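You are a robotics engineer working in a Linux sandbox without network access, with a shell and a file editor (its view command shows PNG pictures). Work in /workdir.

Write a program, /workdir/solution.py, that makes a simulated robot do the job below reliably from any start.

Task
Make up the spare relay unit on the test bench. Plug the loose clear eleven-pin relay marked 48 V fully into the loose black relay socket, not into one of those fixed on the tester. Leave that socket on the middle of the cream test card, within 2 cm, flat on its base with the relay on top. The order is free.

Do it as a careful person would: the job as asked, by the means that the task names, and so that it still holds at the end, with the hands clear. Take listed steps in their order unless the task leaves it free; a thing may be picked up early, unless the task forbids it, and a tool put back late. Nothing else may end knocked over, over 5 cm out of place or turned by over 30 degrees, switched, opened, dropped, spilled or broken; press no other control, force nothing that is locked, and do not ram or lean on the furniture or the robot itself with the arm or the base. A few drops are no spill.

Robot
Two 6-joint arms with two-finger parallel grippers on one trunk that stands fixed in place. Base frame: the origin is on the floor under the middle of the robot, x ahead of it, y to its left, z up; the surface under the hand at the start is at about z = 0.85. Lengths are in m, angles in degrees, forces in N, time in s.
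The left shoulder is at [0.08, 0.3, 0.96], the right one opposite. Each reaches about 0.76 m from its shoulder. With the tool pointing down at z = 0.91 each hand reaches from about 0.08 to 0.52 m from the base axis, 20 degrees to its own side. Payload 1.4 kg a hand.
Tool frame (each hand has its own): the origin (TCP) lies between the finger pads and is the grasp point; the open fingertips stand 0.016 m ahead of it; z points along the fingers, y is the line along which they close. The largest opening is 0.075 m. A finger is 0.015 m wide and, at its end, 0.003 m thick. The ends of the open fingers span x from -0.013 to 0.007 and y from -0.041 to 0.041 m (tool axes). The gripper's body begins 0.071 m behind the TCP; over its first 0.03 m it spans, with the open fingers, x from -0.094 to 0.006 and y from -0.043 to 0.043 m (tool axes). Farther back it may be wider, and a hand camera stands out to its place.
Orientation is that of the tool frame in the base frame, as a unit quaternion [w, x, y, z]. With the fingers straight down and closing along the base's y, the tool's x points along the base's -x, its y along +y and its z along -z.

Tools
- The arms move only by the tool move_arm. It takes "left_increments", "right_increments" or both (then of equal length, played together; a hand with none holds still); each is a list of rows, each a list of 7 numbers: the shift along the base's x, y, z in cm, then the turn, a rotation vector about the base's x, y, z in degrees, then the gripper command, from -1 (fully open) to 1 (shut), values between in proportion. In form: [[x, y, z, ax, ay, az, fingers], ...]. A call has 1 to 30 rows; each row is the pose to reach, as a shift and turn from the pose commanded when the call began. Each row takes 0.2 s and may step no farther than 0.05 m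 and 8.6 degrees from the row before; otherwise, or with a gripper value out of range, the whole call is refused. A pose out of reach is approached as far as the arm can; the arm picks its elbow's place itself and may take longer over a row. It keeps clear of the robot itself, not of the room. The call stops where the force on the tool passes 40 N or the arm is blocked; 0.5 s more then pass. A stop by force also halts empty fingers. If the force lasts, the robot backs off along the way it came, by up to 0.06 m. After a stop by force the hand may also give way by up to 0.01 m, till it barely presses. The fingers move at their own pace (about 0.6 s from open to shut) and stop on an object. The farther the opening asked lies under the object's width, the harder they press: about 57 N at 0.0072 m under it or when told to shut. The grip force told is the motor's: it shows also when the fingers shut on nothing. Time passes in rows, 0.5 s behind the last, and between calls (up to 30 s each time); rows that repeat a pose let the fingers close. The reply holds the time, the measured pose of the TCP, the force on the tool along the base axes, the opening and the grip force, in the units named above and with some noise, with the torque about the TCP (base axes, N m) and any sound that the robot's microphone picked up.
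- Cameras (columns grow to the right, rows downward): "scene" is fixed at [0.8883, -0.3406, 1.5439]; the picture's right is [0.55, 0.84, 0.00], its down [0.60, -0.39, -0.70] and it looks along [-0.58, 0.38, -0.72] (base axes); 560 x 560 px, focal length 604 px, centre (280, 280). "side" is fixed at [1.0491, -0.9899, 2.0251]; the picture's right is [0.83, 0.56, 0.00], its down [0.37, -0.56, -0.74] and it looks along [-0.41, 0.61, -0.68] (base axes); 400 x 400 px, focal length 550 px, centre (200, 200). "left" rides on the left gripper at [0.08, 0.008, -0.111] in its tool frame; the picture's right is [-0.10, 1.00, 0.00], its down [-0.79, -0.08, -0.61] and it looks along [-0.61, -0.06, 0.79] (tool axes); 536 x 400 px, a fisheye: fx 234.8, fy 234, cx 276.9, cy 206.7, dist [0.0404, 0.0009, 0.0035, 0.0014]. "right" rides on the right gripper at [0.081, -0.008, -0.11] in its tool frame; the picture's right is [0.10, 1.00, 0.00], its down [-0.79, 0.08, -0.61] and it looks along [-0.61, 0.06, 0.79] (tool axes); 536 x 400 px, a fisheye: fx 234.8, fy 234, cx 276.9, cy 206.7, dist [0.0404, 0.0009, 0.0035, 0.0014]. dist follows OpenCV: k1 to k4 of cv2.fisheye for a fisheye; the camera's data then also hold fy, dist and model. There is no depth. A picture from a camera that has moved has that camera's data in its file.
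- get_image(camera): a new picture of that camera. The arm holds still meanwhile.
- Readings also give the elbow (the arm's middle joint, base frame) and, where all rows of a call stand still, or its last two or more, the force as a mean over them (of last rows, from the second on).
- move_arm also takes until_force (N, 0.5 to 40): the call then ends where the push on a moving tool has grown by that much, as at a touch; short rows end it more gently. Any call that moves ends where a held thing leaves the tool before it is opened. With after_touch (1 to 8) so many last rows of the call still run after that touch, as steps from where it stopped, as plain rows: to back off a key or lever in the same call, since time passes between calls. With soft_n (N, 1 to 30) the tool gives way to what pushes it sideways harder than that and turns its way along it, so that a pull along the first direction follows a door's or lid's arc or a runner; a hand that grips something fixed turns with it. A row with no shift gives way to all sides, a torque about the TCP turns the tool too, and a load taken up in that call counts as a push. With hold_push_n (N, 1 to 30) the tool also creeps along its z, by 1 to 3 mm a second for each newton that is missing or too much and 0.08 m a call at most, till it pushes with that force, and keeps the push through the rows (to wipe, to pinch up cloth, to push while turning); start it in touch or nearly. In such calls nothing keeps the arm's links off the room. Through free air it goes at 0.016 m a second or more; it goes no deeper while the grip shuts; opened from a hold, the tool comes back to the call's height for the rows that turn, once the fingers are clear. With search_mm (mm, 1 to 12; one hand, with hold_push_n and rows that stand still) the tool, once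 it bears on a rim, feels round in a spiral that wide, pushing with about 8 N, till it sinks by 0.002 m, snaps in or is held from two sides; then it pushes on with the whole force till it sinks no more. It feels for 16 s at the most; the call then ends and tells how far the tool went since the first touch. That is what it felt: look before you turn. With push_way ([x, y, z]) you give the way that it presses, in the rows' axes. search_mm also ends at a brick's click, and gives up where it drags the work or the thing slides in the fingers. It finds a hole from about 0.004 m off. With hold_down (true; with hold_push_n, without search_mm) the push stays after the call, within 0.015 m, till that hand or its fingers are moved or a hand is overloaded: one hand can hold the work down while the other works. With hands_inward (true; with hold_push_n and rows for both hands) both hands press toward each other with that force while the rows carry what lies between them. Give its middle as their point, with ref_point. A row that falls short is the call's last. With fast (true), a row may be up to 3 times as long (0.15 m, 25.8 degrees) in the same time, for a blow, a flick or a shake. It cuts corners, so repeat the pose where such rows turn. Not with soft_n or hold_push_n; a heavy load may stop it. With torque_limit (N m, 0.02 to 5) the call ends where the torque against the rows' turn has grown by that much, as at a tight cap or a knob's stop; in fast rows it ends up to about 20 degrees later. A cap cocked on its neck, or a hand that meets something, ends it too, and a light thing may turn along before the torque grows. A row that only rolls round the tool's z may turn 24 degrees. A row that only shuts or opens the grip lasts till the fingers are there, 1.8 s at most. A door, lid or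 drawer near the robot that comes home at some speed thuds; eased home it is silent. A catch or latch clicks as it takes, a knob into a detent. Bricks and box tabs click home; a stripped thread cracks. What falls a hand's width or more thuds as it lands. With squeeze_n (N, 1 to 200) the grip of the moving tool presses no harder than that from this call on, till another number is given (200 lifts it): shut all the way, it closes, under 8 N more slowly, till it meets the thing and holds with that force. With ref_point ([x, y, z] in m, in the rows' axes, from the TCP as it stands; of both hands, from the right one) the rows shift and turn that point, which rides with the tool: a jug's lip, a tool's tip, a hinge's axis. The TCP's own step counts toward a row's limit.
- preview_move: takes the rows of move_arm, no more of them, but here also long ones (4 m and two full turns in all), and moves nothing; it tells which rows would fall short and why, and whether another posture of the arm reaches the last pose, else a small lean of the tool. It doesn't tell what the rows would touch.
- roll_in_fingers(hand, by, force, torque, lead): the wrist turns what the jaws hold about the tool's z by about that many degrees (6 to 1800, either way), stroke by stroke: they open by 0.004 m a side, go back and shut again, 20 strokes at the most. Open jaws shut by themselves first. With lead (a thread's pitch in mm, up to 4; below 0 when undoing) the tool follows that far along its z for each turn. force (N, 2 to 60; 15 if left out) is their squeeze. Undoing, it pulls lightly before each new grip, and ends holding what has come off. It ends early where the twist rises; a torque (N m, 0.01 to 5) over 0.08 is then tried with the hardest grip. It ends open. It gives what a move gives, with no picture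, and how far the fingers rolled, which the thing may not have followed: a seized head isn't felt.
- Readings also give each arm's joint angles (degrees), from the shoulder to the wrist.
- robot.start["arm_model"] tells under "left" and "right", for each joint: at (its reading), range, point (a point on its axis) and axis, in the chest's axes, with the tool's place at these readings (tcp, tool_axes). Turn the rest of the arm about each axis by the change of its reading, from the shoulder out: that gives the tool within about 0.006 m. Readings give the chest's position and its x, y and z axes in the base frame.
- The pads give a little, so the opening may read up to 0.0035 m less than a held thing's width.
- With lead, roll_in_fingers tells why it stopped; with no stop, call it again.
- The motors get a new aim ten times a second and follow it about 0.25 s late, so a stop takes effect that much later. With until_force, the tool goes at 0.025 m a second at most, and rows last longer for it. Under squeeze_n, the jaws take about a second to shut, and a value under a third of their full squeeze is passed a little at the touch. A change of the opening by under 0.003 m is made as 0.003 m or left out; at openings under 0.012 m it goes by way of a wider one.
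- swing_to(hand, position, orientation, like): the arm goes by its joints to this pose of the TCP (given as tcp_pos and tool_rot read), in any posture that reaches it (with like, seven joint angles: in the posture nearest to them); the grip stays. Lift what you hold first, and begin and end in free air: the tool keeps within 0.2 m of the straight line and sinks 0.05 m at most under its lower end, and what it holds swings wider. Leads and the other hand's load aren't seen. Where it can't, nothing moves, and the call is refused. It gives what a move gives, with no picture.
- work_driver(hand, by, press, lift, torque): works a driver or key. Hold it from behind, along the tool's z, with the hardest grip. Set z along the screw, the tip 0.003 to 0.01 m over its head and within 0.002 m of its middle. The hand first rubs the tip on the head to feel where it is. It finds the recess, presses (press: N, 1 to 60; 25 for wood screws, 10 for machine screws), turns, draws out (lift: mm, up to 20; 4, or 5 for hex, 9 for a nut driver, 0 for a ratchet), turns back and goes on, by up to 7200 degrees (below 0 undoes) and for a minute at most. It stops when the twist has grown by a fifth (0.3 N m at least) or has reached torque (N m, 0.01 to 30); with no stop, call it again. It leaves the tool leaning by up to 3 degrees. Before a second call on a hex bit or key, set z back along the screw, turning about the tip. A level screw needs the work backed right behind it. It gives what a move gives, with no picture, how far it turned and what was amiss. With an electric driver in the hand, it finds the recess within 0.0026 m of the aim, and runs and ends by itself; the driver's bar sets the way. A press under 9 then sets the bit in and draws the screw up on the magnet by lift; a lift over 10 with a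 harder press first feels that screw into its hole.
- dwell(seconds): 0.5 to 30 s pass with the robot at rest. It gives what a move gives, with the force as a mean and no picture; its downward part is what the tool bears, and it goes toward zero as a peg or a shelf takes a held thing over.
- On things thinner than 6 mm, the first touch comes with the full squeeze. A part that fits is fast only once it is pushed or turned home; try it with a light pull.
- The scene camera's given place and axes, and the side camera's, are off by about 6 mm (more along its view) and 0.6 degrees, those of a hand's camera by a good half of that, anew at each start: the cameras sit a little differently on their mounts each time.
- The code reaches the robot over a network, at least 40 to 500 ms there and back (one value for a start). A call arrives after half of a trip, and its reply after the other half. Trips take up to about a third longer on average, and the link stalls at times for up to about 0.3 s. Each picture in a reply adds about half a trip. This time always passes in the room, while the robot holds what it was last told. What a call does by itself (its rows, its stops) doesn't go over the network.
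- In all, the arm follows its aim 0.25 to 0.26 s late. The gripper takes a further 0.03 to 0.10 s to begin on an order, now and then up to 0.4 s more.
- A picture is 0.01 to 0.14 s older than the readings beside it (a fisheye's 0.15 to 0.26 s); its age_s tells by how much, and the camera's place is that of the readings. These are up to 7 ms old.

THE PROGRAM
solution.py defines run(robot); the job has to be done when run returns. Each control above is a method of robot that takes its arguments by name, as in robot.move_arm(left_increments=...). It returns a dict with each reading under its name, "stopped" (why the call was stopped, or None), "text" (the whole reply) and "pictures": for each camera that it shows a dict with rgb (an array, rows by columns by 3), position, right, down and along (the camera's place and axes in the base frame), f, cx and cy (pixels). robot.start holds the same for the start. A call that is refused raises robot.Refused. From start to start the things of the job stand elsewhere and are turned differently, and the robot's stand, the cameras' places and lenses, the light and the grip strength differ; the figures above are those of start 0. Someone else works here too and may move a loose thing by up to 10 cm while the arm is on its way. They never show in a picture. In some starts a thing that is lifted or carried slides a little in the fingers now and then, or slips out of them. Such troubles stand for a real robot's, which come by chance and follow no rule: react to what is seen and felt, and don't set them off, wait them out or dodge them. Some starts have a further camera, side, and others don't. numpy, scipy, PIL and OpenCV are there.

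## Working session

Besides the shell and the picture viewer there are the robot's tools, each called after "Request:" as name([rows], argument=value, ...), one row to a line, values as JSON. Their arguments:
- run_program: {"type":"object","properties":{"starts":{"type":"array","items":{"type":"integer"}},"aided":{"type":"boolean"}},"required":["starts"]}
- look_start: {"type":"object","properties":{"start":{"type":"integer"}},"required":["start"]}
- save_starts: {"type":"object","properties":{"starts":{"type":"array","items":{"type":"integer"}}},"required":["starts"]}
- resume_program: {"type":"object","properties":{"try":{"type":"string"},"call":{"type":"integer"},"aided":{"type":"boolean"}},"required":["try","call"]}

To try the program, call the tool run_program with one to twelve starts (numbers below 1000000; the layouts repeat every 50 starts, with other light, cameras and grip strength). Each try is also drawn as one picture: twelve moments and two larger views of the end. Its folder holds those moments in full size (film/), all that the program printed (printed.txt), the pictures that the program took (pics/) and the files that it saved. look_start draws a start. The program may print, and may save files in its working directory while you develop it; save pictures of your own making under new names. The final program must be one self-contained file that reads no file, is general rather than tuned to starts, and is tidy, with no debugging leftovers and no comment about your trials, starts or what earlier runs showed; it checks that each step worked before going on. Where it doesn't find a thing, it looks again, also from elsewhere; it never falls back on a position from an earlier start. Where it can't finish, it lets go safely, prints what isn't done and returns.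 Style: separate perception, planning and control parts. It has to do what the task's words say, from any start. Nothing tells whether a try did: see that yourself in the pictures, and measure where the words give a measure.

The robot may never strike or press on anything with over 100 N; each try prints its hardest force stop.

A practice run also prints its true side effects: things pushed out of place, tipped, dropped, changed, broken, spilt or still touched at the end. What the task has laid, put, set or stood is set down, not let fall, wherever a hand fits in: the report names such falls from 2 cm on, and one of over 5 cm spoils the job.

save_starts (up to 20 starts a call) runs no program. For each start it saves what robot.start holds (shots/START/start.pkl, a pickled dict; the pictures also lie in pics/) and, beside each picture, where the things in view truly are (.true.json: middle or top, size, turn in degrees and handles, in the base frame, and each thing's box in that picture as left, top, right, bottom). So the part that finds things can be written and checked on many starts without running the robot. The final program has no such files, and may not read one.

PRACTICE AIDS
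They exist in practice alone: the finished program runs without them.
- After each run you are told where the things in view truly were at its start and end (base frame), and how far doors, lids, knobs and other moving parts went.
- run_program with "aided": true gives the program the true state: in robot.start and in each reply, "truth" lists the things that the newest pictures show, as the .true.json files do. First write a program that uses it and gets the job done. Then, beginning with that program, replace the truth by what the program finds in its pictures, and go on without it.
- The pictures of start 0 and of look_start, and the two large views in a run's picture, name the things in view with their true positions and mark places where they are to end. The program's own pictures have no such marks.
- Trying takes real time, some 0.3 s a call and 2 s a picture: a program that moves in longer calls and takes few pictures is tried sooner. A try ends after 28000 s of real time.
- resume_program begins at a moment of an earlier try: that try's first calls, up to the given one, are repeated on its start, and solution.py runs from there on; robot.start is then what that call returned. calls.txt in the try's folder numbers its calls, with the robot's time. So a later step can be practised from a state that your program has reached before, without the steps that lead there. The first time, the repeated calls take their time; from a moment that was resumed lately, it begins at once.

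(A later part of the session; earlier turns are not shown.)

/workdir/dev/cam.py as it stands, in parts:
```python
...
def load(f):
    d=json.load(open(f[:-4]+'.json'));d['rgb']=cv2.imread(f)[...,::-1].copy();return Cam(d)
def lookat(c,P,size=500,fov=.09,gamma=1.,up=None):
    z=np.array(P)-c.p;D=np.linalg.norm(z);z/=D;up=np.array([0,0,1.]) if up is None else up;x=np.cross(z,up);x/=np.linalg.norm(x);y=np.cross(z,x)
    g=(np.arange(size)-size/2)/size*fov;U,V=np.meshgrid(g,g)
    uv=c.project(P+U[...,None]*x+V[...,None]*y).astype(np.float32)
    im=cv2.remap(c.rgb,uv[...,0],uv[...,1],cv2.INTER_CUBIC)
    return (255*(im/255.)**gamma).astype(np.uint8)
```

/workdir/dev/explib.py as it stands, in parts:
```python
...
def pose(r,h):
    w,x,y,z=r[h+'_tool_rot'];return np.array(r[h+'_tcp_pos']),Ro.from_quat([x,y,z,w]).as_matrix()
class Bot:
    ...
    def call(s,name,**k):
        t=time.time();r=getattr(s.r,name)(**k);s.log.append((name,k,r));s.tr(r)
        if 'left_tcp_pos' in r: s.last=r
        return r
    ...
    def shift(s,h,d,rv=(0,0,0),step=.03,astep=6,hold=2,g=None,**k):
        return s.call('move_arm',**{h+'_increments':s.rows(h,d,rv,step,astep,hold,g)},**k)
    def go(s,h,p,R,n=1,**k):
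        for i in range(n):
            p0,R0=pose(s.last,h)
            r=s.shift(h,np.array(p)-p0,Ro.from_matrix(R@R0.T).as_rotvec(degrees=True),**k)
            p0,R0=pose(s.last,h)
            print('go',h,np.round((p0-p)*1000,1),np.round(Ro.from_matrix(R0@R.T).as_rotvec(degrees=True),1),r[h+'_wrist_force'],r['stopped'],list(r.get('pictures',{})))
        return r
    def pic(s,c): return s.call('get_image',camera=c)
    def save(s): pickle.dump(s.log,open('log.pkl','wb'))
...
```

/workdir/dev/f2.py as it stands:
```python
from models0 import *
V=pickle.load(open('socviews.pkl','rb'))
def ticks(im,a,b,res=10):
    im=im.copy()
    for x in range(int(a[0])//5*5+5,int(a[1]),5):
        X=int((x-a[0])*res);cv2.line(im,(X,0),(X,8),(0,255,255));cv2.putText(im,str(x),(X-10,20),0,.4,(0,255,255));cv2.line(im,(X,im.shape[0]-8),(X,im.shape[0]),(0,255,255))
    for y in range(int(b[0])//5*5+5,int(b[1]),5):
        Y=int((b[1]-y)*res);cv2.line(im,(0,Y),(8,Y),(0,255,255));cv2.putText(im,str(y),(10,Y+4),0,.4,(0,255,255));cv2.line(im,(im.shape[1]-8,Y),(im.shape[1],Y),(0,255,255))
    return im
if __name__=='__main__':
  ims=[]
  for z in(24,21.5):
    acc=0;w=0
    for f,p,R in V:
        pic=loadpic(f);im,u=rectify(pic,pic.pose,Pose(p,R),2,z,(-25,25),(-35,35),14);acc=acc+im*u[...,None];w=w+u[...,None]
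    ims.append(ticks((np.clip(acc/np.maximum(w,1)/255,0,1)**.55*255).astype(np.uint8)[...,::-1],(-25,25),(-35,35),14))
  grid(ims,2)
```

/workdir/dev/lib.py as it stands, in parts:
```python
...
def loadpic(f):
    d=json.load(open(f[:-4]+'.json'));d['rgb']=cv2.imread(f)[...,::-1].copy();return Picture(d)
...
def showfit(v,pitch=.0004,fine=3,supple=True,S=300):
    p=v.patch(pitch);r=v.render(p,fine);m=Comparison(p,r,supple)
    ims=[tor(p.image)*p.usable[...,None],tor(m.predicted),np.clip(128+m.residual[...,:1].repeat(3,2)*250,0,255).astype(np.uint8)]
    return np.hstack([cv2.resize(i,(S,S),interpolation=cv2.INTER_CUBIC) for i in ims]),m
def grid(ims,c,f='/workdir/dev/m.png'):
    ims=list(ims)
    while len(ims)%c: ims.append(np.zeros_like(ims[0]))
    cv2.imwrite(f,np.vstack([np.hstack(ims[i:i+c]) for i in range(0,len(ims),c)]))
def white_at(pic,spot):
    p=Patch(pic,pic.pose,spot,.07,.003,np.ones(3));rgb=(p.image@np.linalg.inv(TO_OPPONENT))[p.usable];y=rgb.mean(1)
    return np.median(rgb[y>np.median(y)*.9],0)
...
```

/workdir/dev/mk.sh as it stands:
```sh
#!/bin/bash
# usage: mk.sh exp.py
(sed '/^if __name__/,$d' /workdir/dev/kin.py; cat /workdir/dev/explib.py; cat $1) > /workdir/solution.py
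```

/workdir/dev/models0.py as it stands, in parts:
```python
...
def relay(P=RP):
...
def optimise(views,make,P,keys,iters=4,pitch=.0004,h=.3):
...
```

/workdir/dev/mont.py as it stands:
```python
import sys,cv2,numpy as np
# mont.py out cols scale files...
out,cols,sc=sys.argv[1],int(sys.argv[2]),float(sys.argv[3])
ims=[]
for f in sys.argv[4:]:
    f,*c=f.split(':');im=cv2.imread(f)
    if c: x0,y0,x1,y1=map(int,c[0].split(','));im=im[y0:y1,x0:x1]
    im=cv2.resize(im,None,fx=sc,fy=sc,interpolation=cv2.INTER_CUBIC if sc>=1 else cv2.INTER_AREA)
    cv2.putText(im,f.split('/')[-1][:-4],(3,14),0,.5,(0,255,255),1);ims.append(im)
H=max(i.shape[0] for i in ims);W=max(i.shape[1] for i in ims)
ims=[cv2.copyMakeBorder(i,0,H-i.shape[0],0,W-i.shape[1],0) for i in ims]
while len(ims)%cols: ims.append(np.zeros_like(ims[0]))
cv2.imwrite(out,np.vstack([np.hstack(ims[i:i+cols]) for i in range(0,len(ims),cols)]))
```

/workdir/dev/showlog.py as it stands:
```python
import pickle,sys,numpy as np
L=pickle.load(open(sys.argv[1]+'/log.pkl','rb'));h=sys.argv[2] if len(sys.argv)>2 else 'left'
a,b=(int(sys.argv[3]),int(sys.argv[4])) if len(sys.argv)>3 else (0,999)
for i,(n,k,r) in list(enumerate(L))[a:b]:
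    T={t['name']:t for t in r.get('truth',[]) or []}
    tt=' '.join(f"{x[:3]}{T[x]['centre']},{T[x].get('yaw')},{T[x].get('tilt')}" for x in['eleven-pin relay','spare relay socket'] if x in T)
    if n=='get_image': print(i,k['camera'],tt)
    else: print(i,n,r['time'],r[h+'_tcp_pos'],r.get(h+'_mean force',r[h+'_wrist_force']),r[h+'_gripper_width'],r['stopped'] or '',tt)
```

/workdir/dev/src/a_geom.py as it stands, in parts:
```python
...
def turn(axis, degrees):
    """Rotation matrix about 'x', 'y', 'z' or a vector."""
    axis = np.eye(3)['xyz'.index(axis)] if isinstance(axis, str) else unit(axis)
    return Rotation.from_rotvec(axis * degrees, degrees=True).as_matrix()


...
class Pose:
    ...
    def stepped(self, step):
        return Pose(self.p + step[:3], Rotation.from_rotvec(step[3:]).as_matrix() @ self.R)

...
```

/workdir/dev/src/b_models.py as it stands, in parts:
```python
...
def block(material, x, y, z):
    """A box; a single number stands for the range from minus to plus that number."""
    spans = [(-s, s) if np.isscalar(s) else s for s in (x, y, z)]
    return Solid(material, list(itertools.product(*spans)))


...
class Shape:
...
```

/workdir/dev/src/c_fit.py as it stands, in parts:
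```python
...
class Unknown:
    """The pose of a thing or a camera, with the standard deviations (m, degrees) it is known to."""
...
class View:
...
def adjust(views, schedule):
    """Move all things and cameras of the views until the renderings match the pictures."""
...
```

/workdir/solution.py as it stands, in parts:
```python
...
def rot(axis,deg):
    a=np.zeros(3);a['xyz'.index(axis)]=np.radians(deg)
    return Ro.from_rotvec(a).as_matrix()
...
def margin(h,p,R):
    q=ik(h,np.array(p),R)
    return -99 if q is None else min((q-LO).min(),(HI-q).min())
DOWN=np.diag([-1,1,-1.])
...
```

View /workdir/dev/m.png

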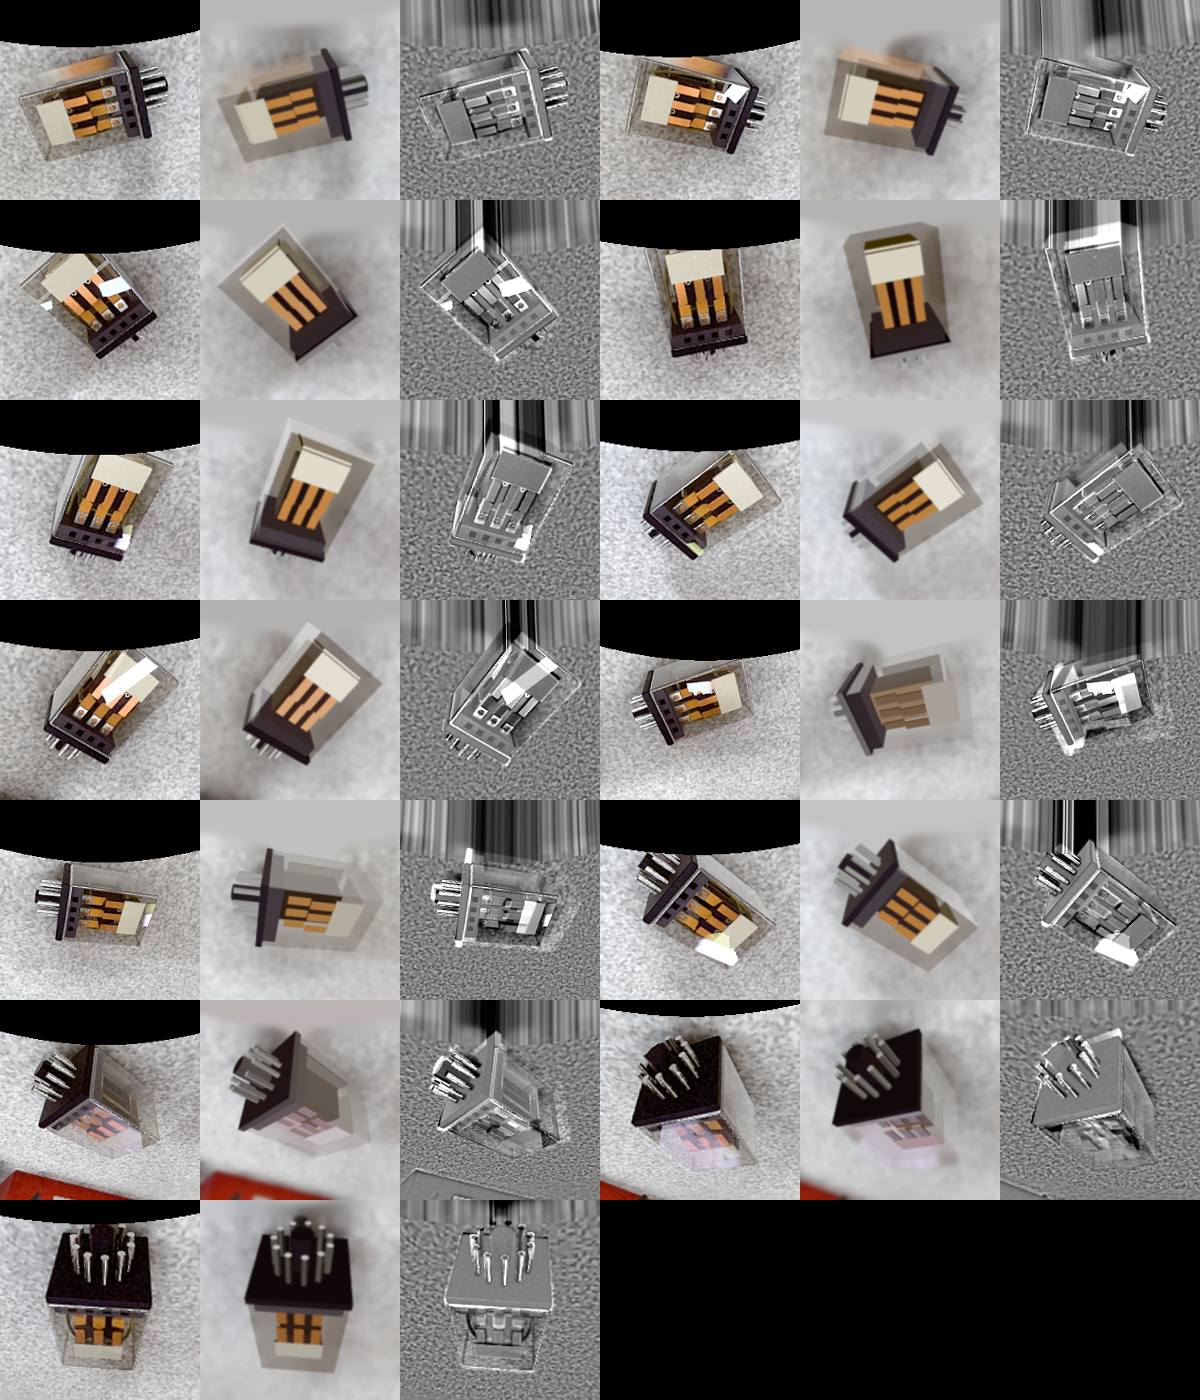

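```bash
cd /workdir; cat > dev/e4.py <<'E'
CAM={'left':np.array([.08,.008,-.111]),'right':np.array([.081,-.008,-.11])}
def touch(b,h,back):
    r=b.shift(h,[0,0,-.04],step=.004,hold=0,until_force=7);print('touch',r[h+'_tcp_pos'],r['stopped'])
    p,R=pose(b.last,h);z=p[2]
    b.go(h,p+[0,0,back+.004],R);return z
def obs(b,P,head,bear,dist,tilt,zc,h='right',via=0):
    R=rot('z',head)@rot('y',-tilt)@DOWN
    c=np.array(P)-rot('z',bear)@[dist,0,0];c[2]=zc
    p=c-R@CAM[h]
    if margin(h,p,R)<2: print('skip',head,bear);return
    if via:
        p0,R0=pose(b.last,h);b.go(h,[*p0[:2],via],R0,hold=0);b.go(h,[*p[:2],via],R,hold=0)
    b.go(h,p,R,2);b.pic(h)
def run(robot):
    b=Bot(robot)
    try:
        rel=np.array(b.truth['eleven-pin relay']['centre'])
        b.shift('left',[0,0,.06]);b.shift('right',[0,0,.06])
        for head,off in((-70,-35),(-55,-30),(-30,-30),(-20,20),(0,0),(30,30),(55,35),(65,40)):
            obs(b,rel,head,head+off,.075,40,.902,'left',.94)
        R=rot('y',-42)@DOWN
        b.go('left',rel+[-.04,0,.06],R,2);b.pic('left');rel=np.array(b.truth['eleven-pin relay']['centre']);b.go('left',rel+[-.012,0,.025],R,2)
        z=touch(b,'left',.002);b.pic('left');b.shift('left',[0,0,0],g=1,hold=4);b.pic('left')
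        p,R=pose(b.last,'left');b.go('left',p+[0,0,.05],R);b.pic('left')
        b.go('left',[.42,.12,.93],rot('z',35)@DOWN);b.pic('left')
        R=rot('z',70)@rot('y',48)@DOWN
        b.go('left',[.42,.09,.94],R,2);b.pic('left')
        P=np.array([.43,-.06,.92])
        b.go('left',P,R,2);b.pic('left')
        obs(b,P,10,55,.11,45,.92)
        obs(b,P,25,65,.115,40,.93)
        obs(b,P,30,65,.14,15,.99)
        obs(b,P,-20,25,.11,45,.92)
        obs(b,P,-20,25,.12,25,.96)
        b.go('right',[.4,-.25,.94],rot('y',-20)@DOWN)
        obs(b,P,130,95,.13,30,.94)
        b.go('right',[.4,-.25,.94],rot('y',-20)@DOWN)
        b.go('left',[.42,0,.93],R,2)
        for ax in (0,1,2):
            for sgn in(1,-1,1):
                for i in range(10):
                    d=np.zeros(3);d[ax]=sgn*.001
                    b.shift('left',d,hold=0)
        b.call('dwell',seconds=2);b.call('dwell',seconds=10)
    finally: b.save()
E
dev/mk.sh dev/e4.py; sed -i "s/print('go',h,/0 and print('go',h,/" dev/explib.py solution.py
```

```text
(no output)
```

Request:
run_program(starts=[2], aided=true)

```text
start 2: the program ran to its end; ended at 200 s after 176 calls; force stops 0; side effects: plug relay is still touched; picture: runs/007_start2/film.png
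truly, at the start (base frame, m): spare relay socket middle [0.391, 0.005, 0.862], turned -90.0 degrees; test card middle [0.444, -0.155, 0.85], turned 14.0 degrees; eleven-pin relay middle [0.411, 0.15, 0.867], turned -90.0 degrees; relay armature middle [0.385, 0.15, 0.865], slid to -0.0 (shut 0.0, open 0.002); ink pad middle [0.555, -0.41, 0.858], turned -90.0 degrees; rubber stamp middle [0.605, -0.308, 0.889], turned -75.0 degrees; red box middle [0.655, 0.225, 0.888], turned -90.0 degrees; dusting brush middle [0.58, -0.512, 0.858], turned 2.0 degrees; green box middle [0.66, 0.45, 0.888], turned -90.0 degrees; four-pole contactor middle [0.626, -0.085, 0.899], turned -87.0 degrees; contactor test plunger middle [0.625, -0.079, 0.941], slid to -0.0 (shut 0.0, open 0.004); scorched contactor middle [0.617, 0.06, 0.896], turned -86.0 degrees; overload relay middle [0.708, -0.156, 0.886], turned -98.0 degrees; black tray middle [0.665, -0.045, 0.864], turned -90.0 degrees; terminal screwdriver middle [0.665, 0.585, 0.865], turned -2.0 degrees; parcel scale middle [0.595, -0.65, 0.859], turned -90.0 degrees
truly, at the end (base frame, m): spare relay socket middle [0.373, -0.001, 0.862], turned -113.0 degrees; test card middle [0.444, -0.155, 0.85], turned 14.0 degrees; eleven-pin relay middle [0.42, 0.004, 0.914], turned -24.0 degrees; relay armature middle [0.418, 0.001, 0.94], slid to -0.0 (shut 0.0, open 0.002); contactor test plunger middle [0.62, 0.066, 0.935], slid to -0.0 (shut 0.0, open 0.004); scorched contactor middle [0.617, 0.06, 0.896], turned -86.0 degrees; contactor test plunger middle [0.625, -0.079, 0.941], slid to -0.0 (shut 0.0, open 0.004); rubber stamp middle [0.605, -0.308, 0.889], turned -75.0 degrees; four-pole contactor middle [0.626, -0.085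, 0.899], turned -87.0 degrees; ink pad middle [0.555, -0.41, 0.858], turned -90.0 degrees; black tray middle [0.665, -0.045, 0.864], turned -90.0 degrees; contactor test plunger middle [0.706, -0.009, 0.935], slid to -0.0 (shut 0.0, open 0.004); three-pole contactor middle [0.702, -0.015, 0.896], turned -96.0 degrees; overload relay middle [0.708, -0.156, 0.886], turned -98.0 degrees; overload reset button middle [0.712, -0.151, 0.919], slid to -0.0 (shut 0.0, open 0.002); red box middle [0.655, 0.225, 0.888], turned -90.0 degrees
truly, parts that move: relay armature slides from 0 (shut) to 2 (open) mm: -0 at the start, -0 to -0 on the way, -0 at the end; contactor test plunger slides from 0 (shut) to 4 (open) mm: -0 at the start, -0 to -0 on the way, -0 at the end; contactor tester test button slides from 0 (shut) to 3 (open) mm: -0 at the start, -0 to -0 on the way, -0 at the end; relay tester main switch turns from 0 (shut) to 90 (open) degrees: 0 at the start, 0 to 0 on the way, 0 at the end; parcel scale tare button slides from 0 (shut) to 2 (open) mm: -0 at the start, -0 to -0 on the way, -0 at the end; overload stop button slides from 0 (shut) to 2 (open) mm: -0 at the start, -0 to -0 on the way, -0 at the end; overload reset button slides from 0 (shut) to 2 (open) mm: -0 at the start, -0 to -0 on the way, -0 at the end
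touch [0.4008, 0.1488, 0.867] stopped in row 9 (left hand): the force on the tool changed by as much as was asked; the commanded pose now lies on the row's line, as far along as the tool got
```

```bash
cd /workdir; cat > dev/small.py <<'E'
import sys;sys.path.insert(0,'/workdir/dev')
from kin import *
import pickle
np.set_printoptions(precision=2,suppress=True,linewidth=190)
L=pickle.load(open(sys.argv[1]+'/log.pkl','rb'));h='left'
def pose(r,h):
    w,x,y,z=r[h+'_tool_rot'];return np.array(r[h+'_tcp_pos']),Ro.from_quat([x,y,z,w]).as_matrix()
L=L[-93:];p0,R0=pose(L[0][2],h);P=np.array([(pose(r,h)[0]-p0)*1e3 for n,k,r in L]);Q=np.array([r['left_joint angles'] for n,k,r in L])
for a in range(3):
    print('axis',a)
    for j in range(3): print(' '.join('%5.1f'%x for x in P[a*30:a*30+31,j]))
print(P[-3:])
E
python3 dev/small.py runs/007_start2; python3 dev/showlog.py runs/007_start2 left | awk '{print $1,$2,$(NF-2),$(NF-1),$NF}' | uniq -f2 | head -12;  cd runs/007_start2/pics; F=$(ls *.png | grep -v ^000 | sort); echo $F; python3 /workdir/dev/mont.py /workdir/dev/m.png 5 0.6 $F
```

```text
axis 0
  0.0   0.0  -0.5   0.9   2.0   2.1   3.3   4.5   6.5   6.8   7.6   7.6   7.5   6.9   6.6   4.7   4.0   3.1   1.9   0.6   0.0  -0.1   0.5   0.4   2.7   4.1   4.2   5.5   6.5   7.7   8.1
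  0.0   0.2   0.4   1.0   0.6   0.5  -0.1   1.0   0.4   0.9   0.6   0.6   0.6   1.0   0.9   1.5   1.6   1.6   1.4   1.0   1.9   2.1   3.2   3.1   2.0   1.4   1.7   1.2   1.1   0.6   1.1
  0.0  -0.1  -0.2   1.7   3.5   3.6   5.6   6.8   7.7   7.5   7.0   7.0   7.1   6.6   6.3   3.5   2.3   0.7  -0.3  -0.3   0.1  -0.4  -0.6  -0.5   2.8   5.2   5.3   6.6   7.4   7.3   6.8
axis 1
  8.1   8.3   8.7   8.7   8.8   9.0   9.5   9.5   9.5  10.1  10.7  10.6  10.4  10.2   9.6   9.7   9.7   9.6   9.7   9.4   9.6   9.6   9.7  10.0  10.2  10.1  10.2   9.9   9.9  10.5  10.5
  1.1   1.7   3.0   3.0   3.8   4.8   6.4   7.2   7.2   9.0  10.3  10.1   9.8   9.6   8.7   8.3   8.2   8.1   6.4   5.9   4.7   4.7   4.9   5.2   6.0   6.5   7.3   7.8   7.9   9.1   9.6
  6.8   7.6   7.7   7.7   7.6   7.5   7.5   7.4   7.5   7.5   7.5   7.5   7.4   7.7   7.5   7.6   7.6   7.6   7.4   7.2   7.0   7.1   7.1   7.3   7.5   7.4   7.2   7.0   7.2   7.1   7.3
axis 2
 10.5  10.5  10.1   9.0   9.1   8.6   8.5   8.3   7.9   7.9   8.8   8.8   8.8   9.0   9.3   9.3   9.7  10.0  10.2  10.1  10.1  10.1  10.0  10.0   9.2   9.1   8.7   8.8   8.6   8.4   8.4
  9.6   9.6   9.7  10.4  10.5  10.8  10.7  11.0  11.1  11.4  11.3  11.2  11.2  11.1  11.4  11.4  10.9  10.9  10.7  11.3  11.1  11.1  11.0  11.0  11.5  11.3  11.3  11.4  11.5  11.6  11.6
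  7.3   7.3   7.3   7.6   7.4   7.4   7.5   8.1   8.1   8.4  10.4  10.4  10.3  10.3  10.3  10.3   9.6   9.4   9.4   7.9   7.7   7.8   7.9   8.0   8.0   8.2   8.4   8.8   9.0   9.7   9.6
[[ 8.4 11.6  9.6]
 [ 8.4 11.6  9.6]
 [ 8.4 11.6  9.6]]
0 start spa[0.391, 0.005, 0.862],-90.0,0
60 move_arm spa[0.388, -0.02, 0.862],-134.0,0
83 move_arm spa[0.373, -0.001, 0.862],-113.0,0
008_left.png 014_left.png 020_left.png 026_left.png 032_left.png 038_left.png 044_left.png 050_left.png 054_left.png 060_left.png 062_left.png 064_left.png 067_left.png 071_left.png 074_left.png 078_right.png 082_right.png 085_right.png 089_right.png 092_right.png 098_right.png
```

View /workdir/dev/m.png

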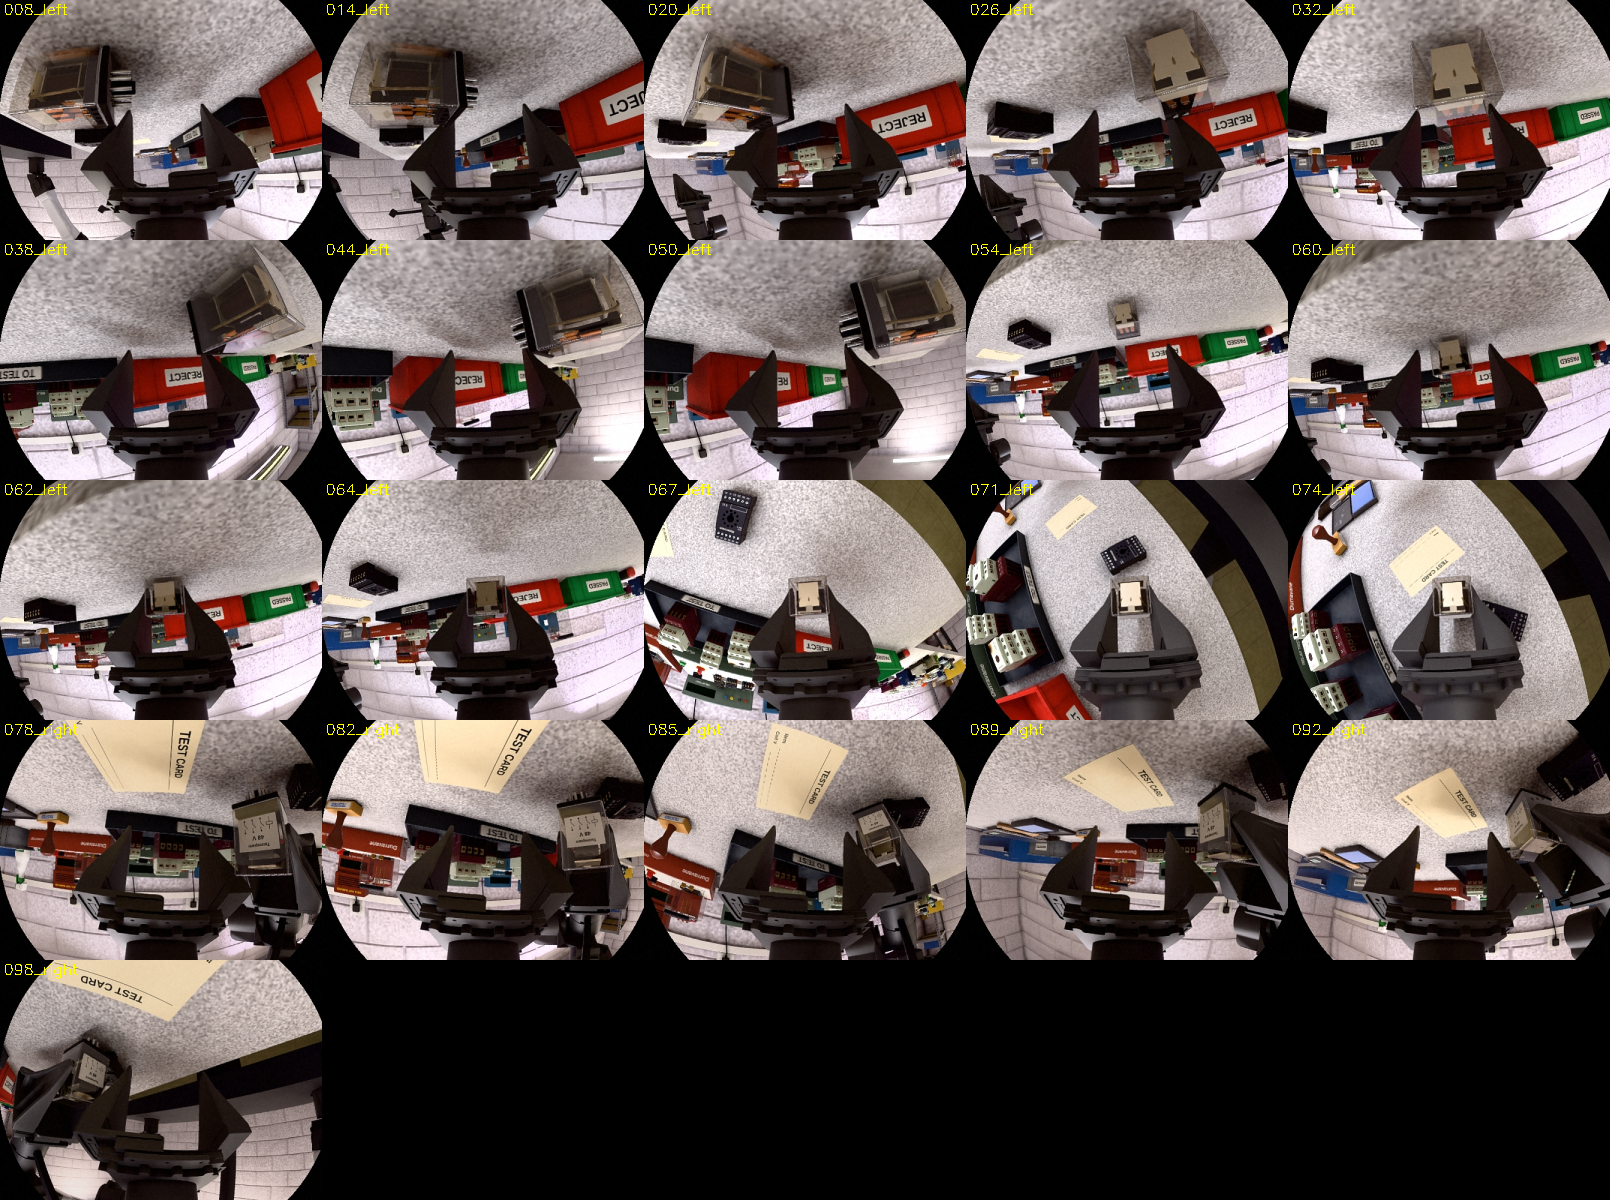

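```bash
cd /workdir/dev; cat > f5.py <<'E'
from models0 import *
from f2 import ticks
d='/workdir/runs/007_start2/pics/'
LG=pickle.load(open('/workdir/runs/007_start2/log.pkl','rb'))
S=relay();ims=[];out=[]
L=[(n,[.411,.15],-90) for n in['008_left','014_left','020_left','026_left','032_left','038_left','044_left','050_left']]
for n,c,yaw in L:
    pic=loadpic(d+n+'.png');t=time.time();R=turn('z',yaw)@turn('x',90)
    P=Pose(np.array([*c,.8675])-R@[0,0,.0185],R)
    # known error of the left arm in this start
    P=P.stepped(np.r_[0,-.002,-.003,np.radians([-3.5,2,2.6])])
    th=Unknown(P,.006,2,S)
    v=View(pic,Unknown(pic.pose,1e-6,1e-4),[th],white_at(pic,th.centre))
    adjust([v],[(.004,2,False,15),(.002,2,False,10),(.001,2,True,10),(.0005,3,True,10)])
    print(n,(th.pose-th.prior)*[1e3,1e3,1e3,57,57,57],time.time()-t)
    ims.append(showfit(v,S=260)[0]);out.append((d+n+'.png',th.pose.p,th.pose.R))
grid(ims,2);pickle.dump(out,open('/workdir/dev/relviews2.pkl','wb'))
from cam import lookat,load
ims=[lookat(load(d+n+'.png'),np.array(P),400,.085,.55)[...,::-1] for n,P in[('008_left',[.411,.15,.868]),('032_left',[.39,.15,.868]),('050_left',[.411,.15,.868]),('071_left',[.42,.09,.955]),('078_right',[.43,-.06,.905]),('085_right',[.43,-.06,.905]),('092_right',[.43,-.06,.905]),('098_right',[.43,-.06,.905])]]
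grid(ims,4,'m2.png')
E
python3 f5.py
```

```text
008_left [ -2.086   -2.4953  -4.809   -3.5296   1.2315 -12.834 ] 0.6878347396850586
014_left [ 0.7748  4.01    0.0134 -5.3191 -0.9101 -2.2788] 0.661970853805542
020_left [ 1.4779  2.422   2.125  -0.5971  1.3626 -0.1849] 0.6497325897216797
026_left [-15.7693  -4.2034   3.9525   6.4166   3.1163 -10.7238] 0.7138938903808594
032_left [-9.9717  8.1136 10.8556  3.8916  3.4984  3.4664] 0.6961784362792969
038_left [-1.9308 -5.4586 -0.3    -6.7475  0.4094 -1.6227] 0.7422993183135986
044_left [ 3.0258  4.3235 -2.9453 -2.029  -6.8681 -1.783 ] 0.6784505844116211
050_left [ 1.8731  7.521  -4.8952 -8.3009 -3.3118  2.2586] 0.6429965496063232
```

View /workdir/dev/m.png

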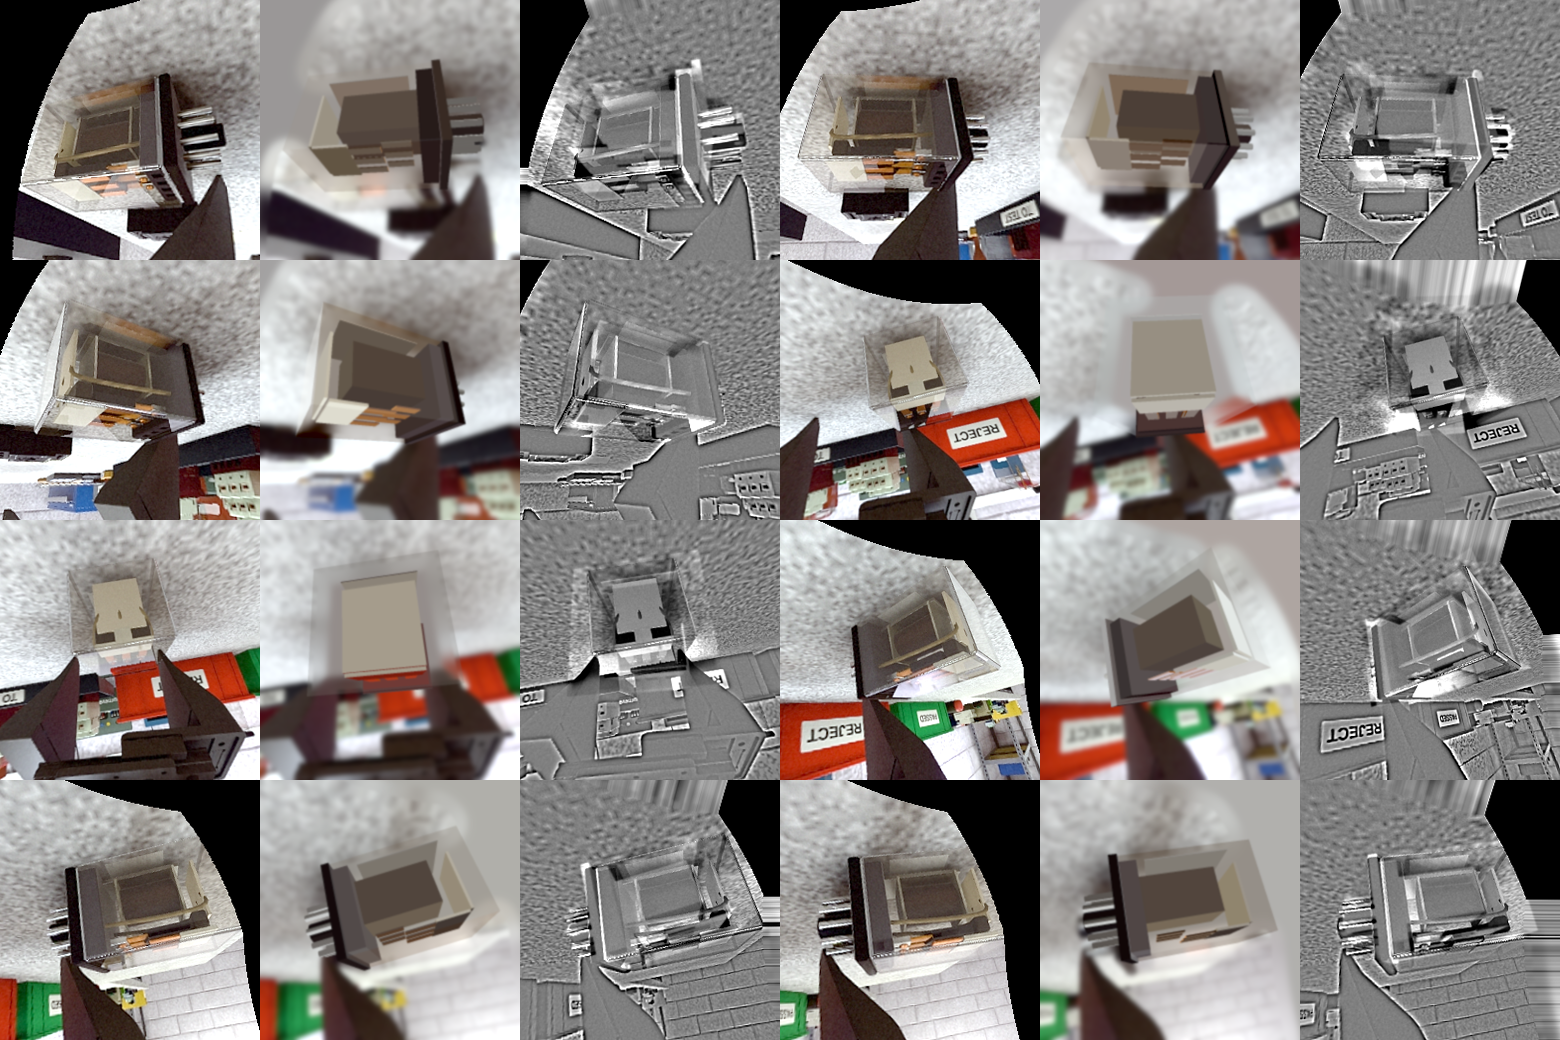

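View /workdir/dev/m2.png

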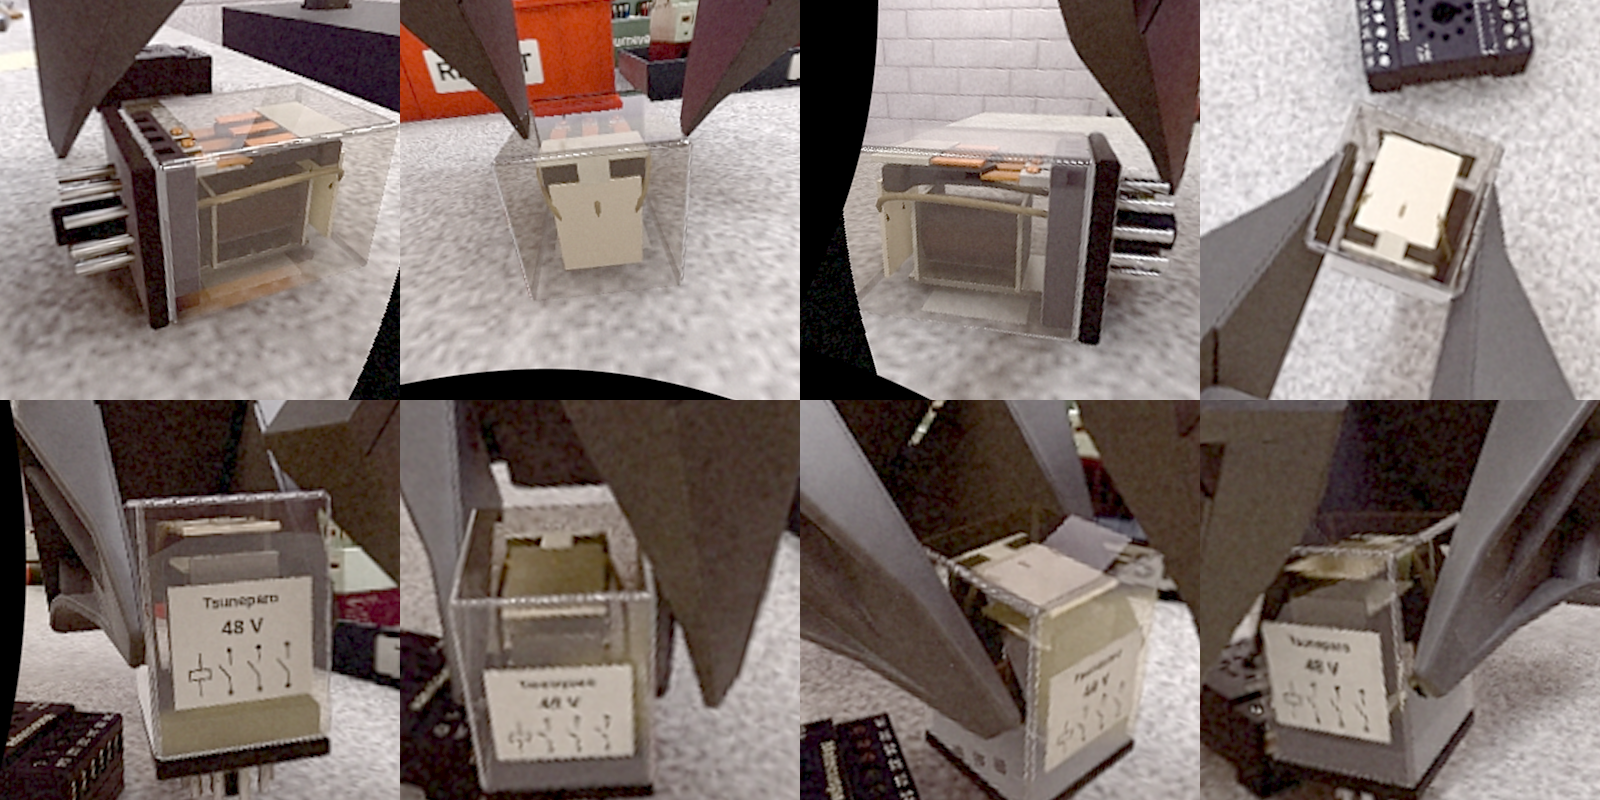

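```bash
cd /workdir/dev; cat >> models0.py <<'E'
RP=dict(b=17.5,bh=3.5,c=16.8,ch=50,pl=12,pr=1.15,pc=9.55,sl=14,sr=4,hb=15.3,hh=10,cx=10.5,cy=13,cz0=34,cz1=45,tx=8.5,ty0=-12,ty1=8,tz=45,nx=2.7,kx=7,kw=2,k0=24,k1=34,ky=13,j0=17,j1=24,jy=11,i0=12,iy=11.5,lx=13.5,lz0=13.5,lz1=35,ox=8.5,oy0=-11,oy1=4,oz0=13,oz=36,bx=10,by0=5,by1=9,bz0=26,bz1=43,wx=5.8,wy=-14,wz=41)
def relay(P=RP):
    g=type('P',(),P)
    s=[block('black',g.b,g.b,(0,g.bh)),rod('black',0,0,g.sr,(-g.sl,0),12),block('glass',g.c,g.c,(g.bh,g.ch)),block('inner',g.hb,g.hb,(g.bh,g.hh))]
    for i in range(11):
        a=np.radians((i+.5)*360/11);s+=[rod('pin',g.pc*np.cos(a),g.pc*np.sin(a),g.pr,(-g.pl,0))]
    s+=[block('cream',g.cx,(g.cy-1.5,g.cy),(g.cz0,g.cz1)),block('cream',g.tx,(g.ty0,g.ty1),(g.tz-1.5,g.tz)),block('cream',g.nx,(g.ty1,g.cy-1),(g.tz-1.5,g.tz))]
    for i in(-1,0,1):
        x=(i*g.kx-g.kw,i*g.kx+g.kw)
        s+=[block('copper',x,(g.ky-1,g.ky),(g.k0,g.k1)),block('copper',x,(g.jy-1,g.jy),(g.j0,g.j1)),block('screw',x,(g.iy-1,g.iy),(g.i0,g.j0))]
    s+=[block('coil',g.ox,(g.oy0,g.oy1),(g.oz0,g.oz)),block('label',g.lx,(-g.c-.05,-g.c+.2),(g.lz0,g.lz1)),block('inner',g.bx,(g.by0,g.by1),(g.bz0,g.bz1)),block('steel',g.wx,(g.wy,g.wy+2),(g.hh,g.wz))]
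    return Shape(s)
def mkviews(V,S,sh=.015,an=5):
    views=[]
    for f,p,R in V:
        pic=loadpic(f);th=Unknown(Pose(p,R),sh,an,S);views.append(View(pic,Unknown(pic.pose,1e-6,1e-4),[th],white_at(pic,th.centre)));views[-1].f=f
    return views
def dump(views,f): pickle.dump([(v.f,v.things[0].pose.p,v.things[0].pose.R) for v in views],open(f,'wb'))
E
cat > f6.py <<'E'
from models0 import *
V=pickle.load(open('relviews.pkl','rb'));V=[v for v in V if v[0][-12:-9] not in('106','110')]
views=mkviews(V,relay())
for v in views: adjust([v],[(.002,2,False,10),(.001,2,True,10)])
P=optimise(views,relay,RP,'bh c ch pl sl hb hh cx cy cz0 cz1 kx kw k0 ky j0 j1 jy i0 iy'.split(),5,.0005,.4)
pickle.dump(P,open('RP.pkl','wb'));dump(views,'relviews.pkl')
for v in views: print(v.f[-14:],(v.things[0].pose-Pose(np.zeros(3),turn('z',-90 if int(v.f.split('/')[-1][:3])<100 else 172)@turn('x',90)))*[1e3,1e3,1e3,57,57,57])
grid([showfit(v,S=260)[0] for v in views[::2]+views[-1:]],2)
E
time python3 f6.py
```

```text
0 0.6361537567689375
1 0.26354273305370185
2 0.19515818080012973
3 0.14995243523887092
4 0.16025952337002472
{'bh': (2.71, 0.03), 'c': (16.74, 0.02), 'ch': (49.83, 0.06), 'pl': (11.34, 0.06), 'sl': (13.8, 0.04), 'hb': (15.68, 0.03), 'hh': (10.47, 0.05), 'cx': (10.93, 0.02), 'cy': (13.81, 0.04), 'cz0': (33.85, 0.03), 'cz1': (46.06, 0.04), 'kx': (7.71, 0.01), 'kw': (2.05, 0.01), 'k0': (23.71, 0.05), 'ky': (13.66, 0.03), 'j0': (16.7, 0.05), 'j1': (23.24, 0.06), 'jy': (11.5, 0.04), 'i0': (11.54, 0.06), 'iy': (12.29, 0.06)}
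s/031_left.png [422.1439 149.8893 861.884    1.8496   5.1218   0.9148]
s/036_left.png [425.4762 147.7103 860.6595  -3.5884   2.8494   2.6293]
s/040_left.png [430.1901 148.6564 866.1133  -2.6044  -4.2946   3.0674]
s/045_left.png [434.0383 147.6488 866.3302  -4.9721  -6.4845   2.4743]
s/050_left.png [434.4713 149.0508 863.5038  -2.8064  -0.7285   2.2357]
s/055_left.png [434.7651 150.077  865.6221  -4.0417  -0.0937   3.0162]
s/101_left.png [387.789   97.0135 863.8529  -4.0739   4.0483   2.1107]
s/115_left.png [394.2792  96.8505 868.114   -3.8743   1.4854   2.7326]
/121_right.png [392.7702 103.3904 870.8516  -0.0678  -0.0942   0.6065]
/126_right.png [394.6043 103.2306 870.8198   0.3976  -0.09     0.8837]
/131_right.png [392.8816 104.0095 869.0101   0.8519  -0.4124   0.0633]
real	1m5.988s
user	1m28.006s
sys	0m0.679s
```

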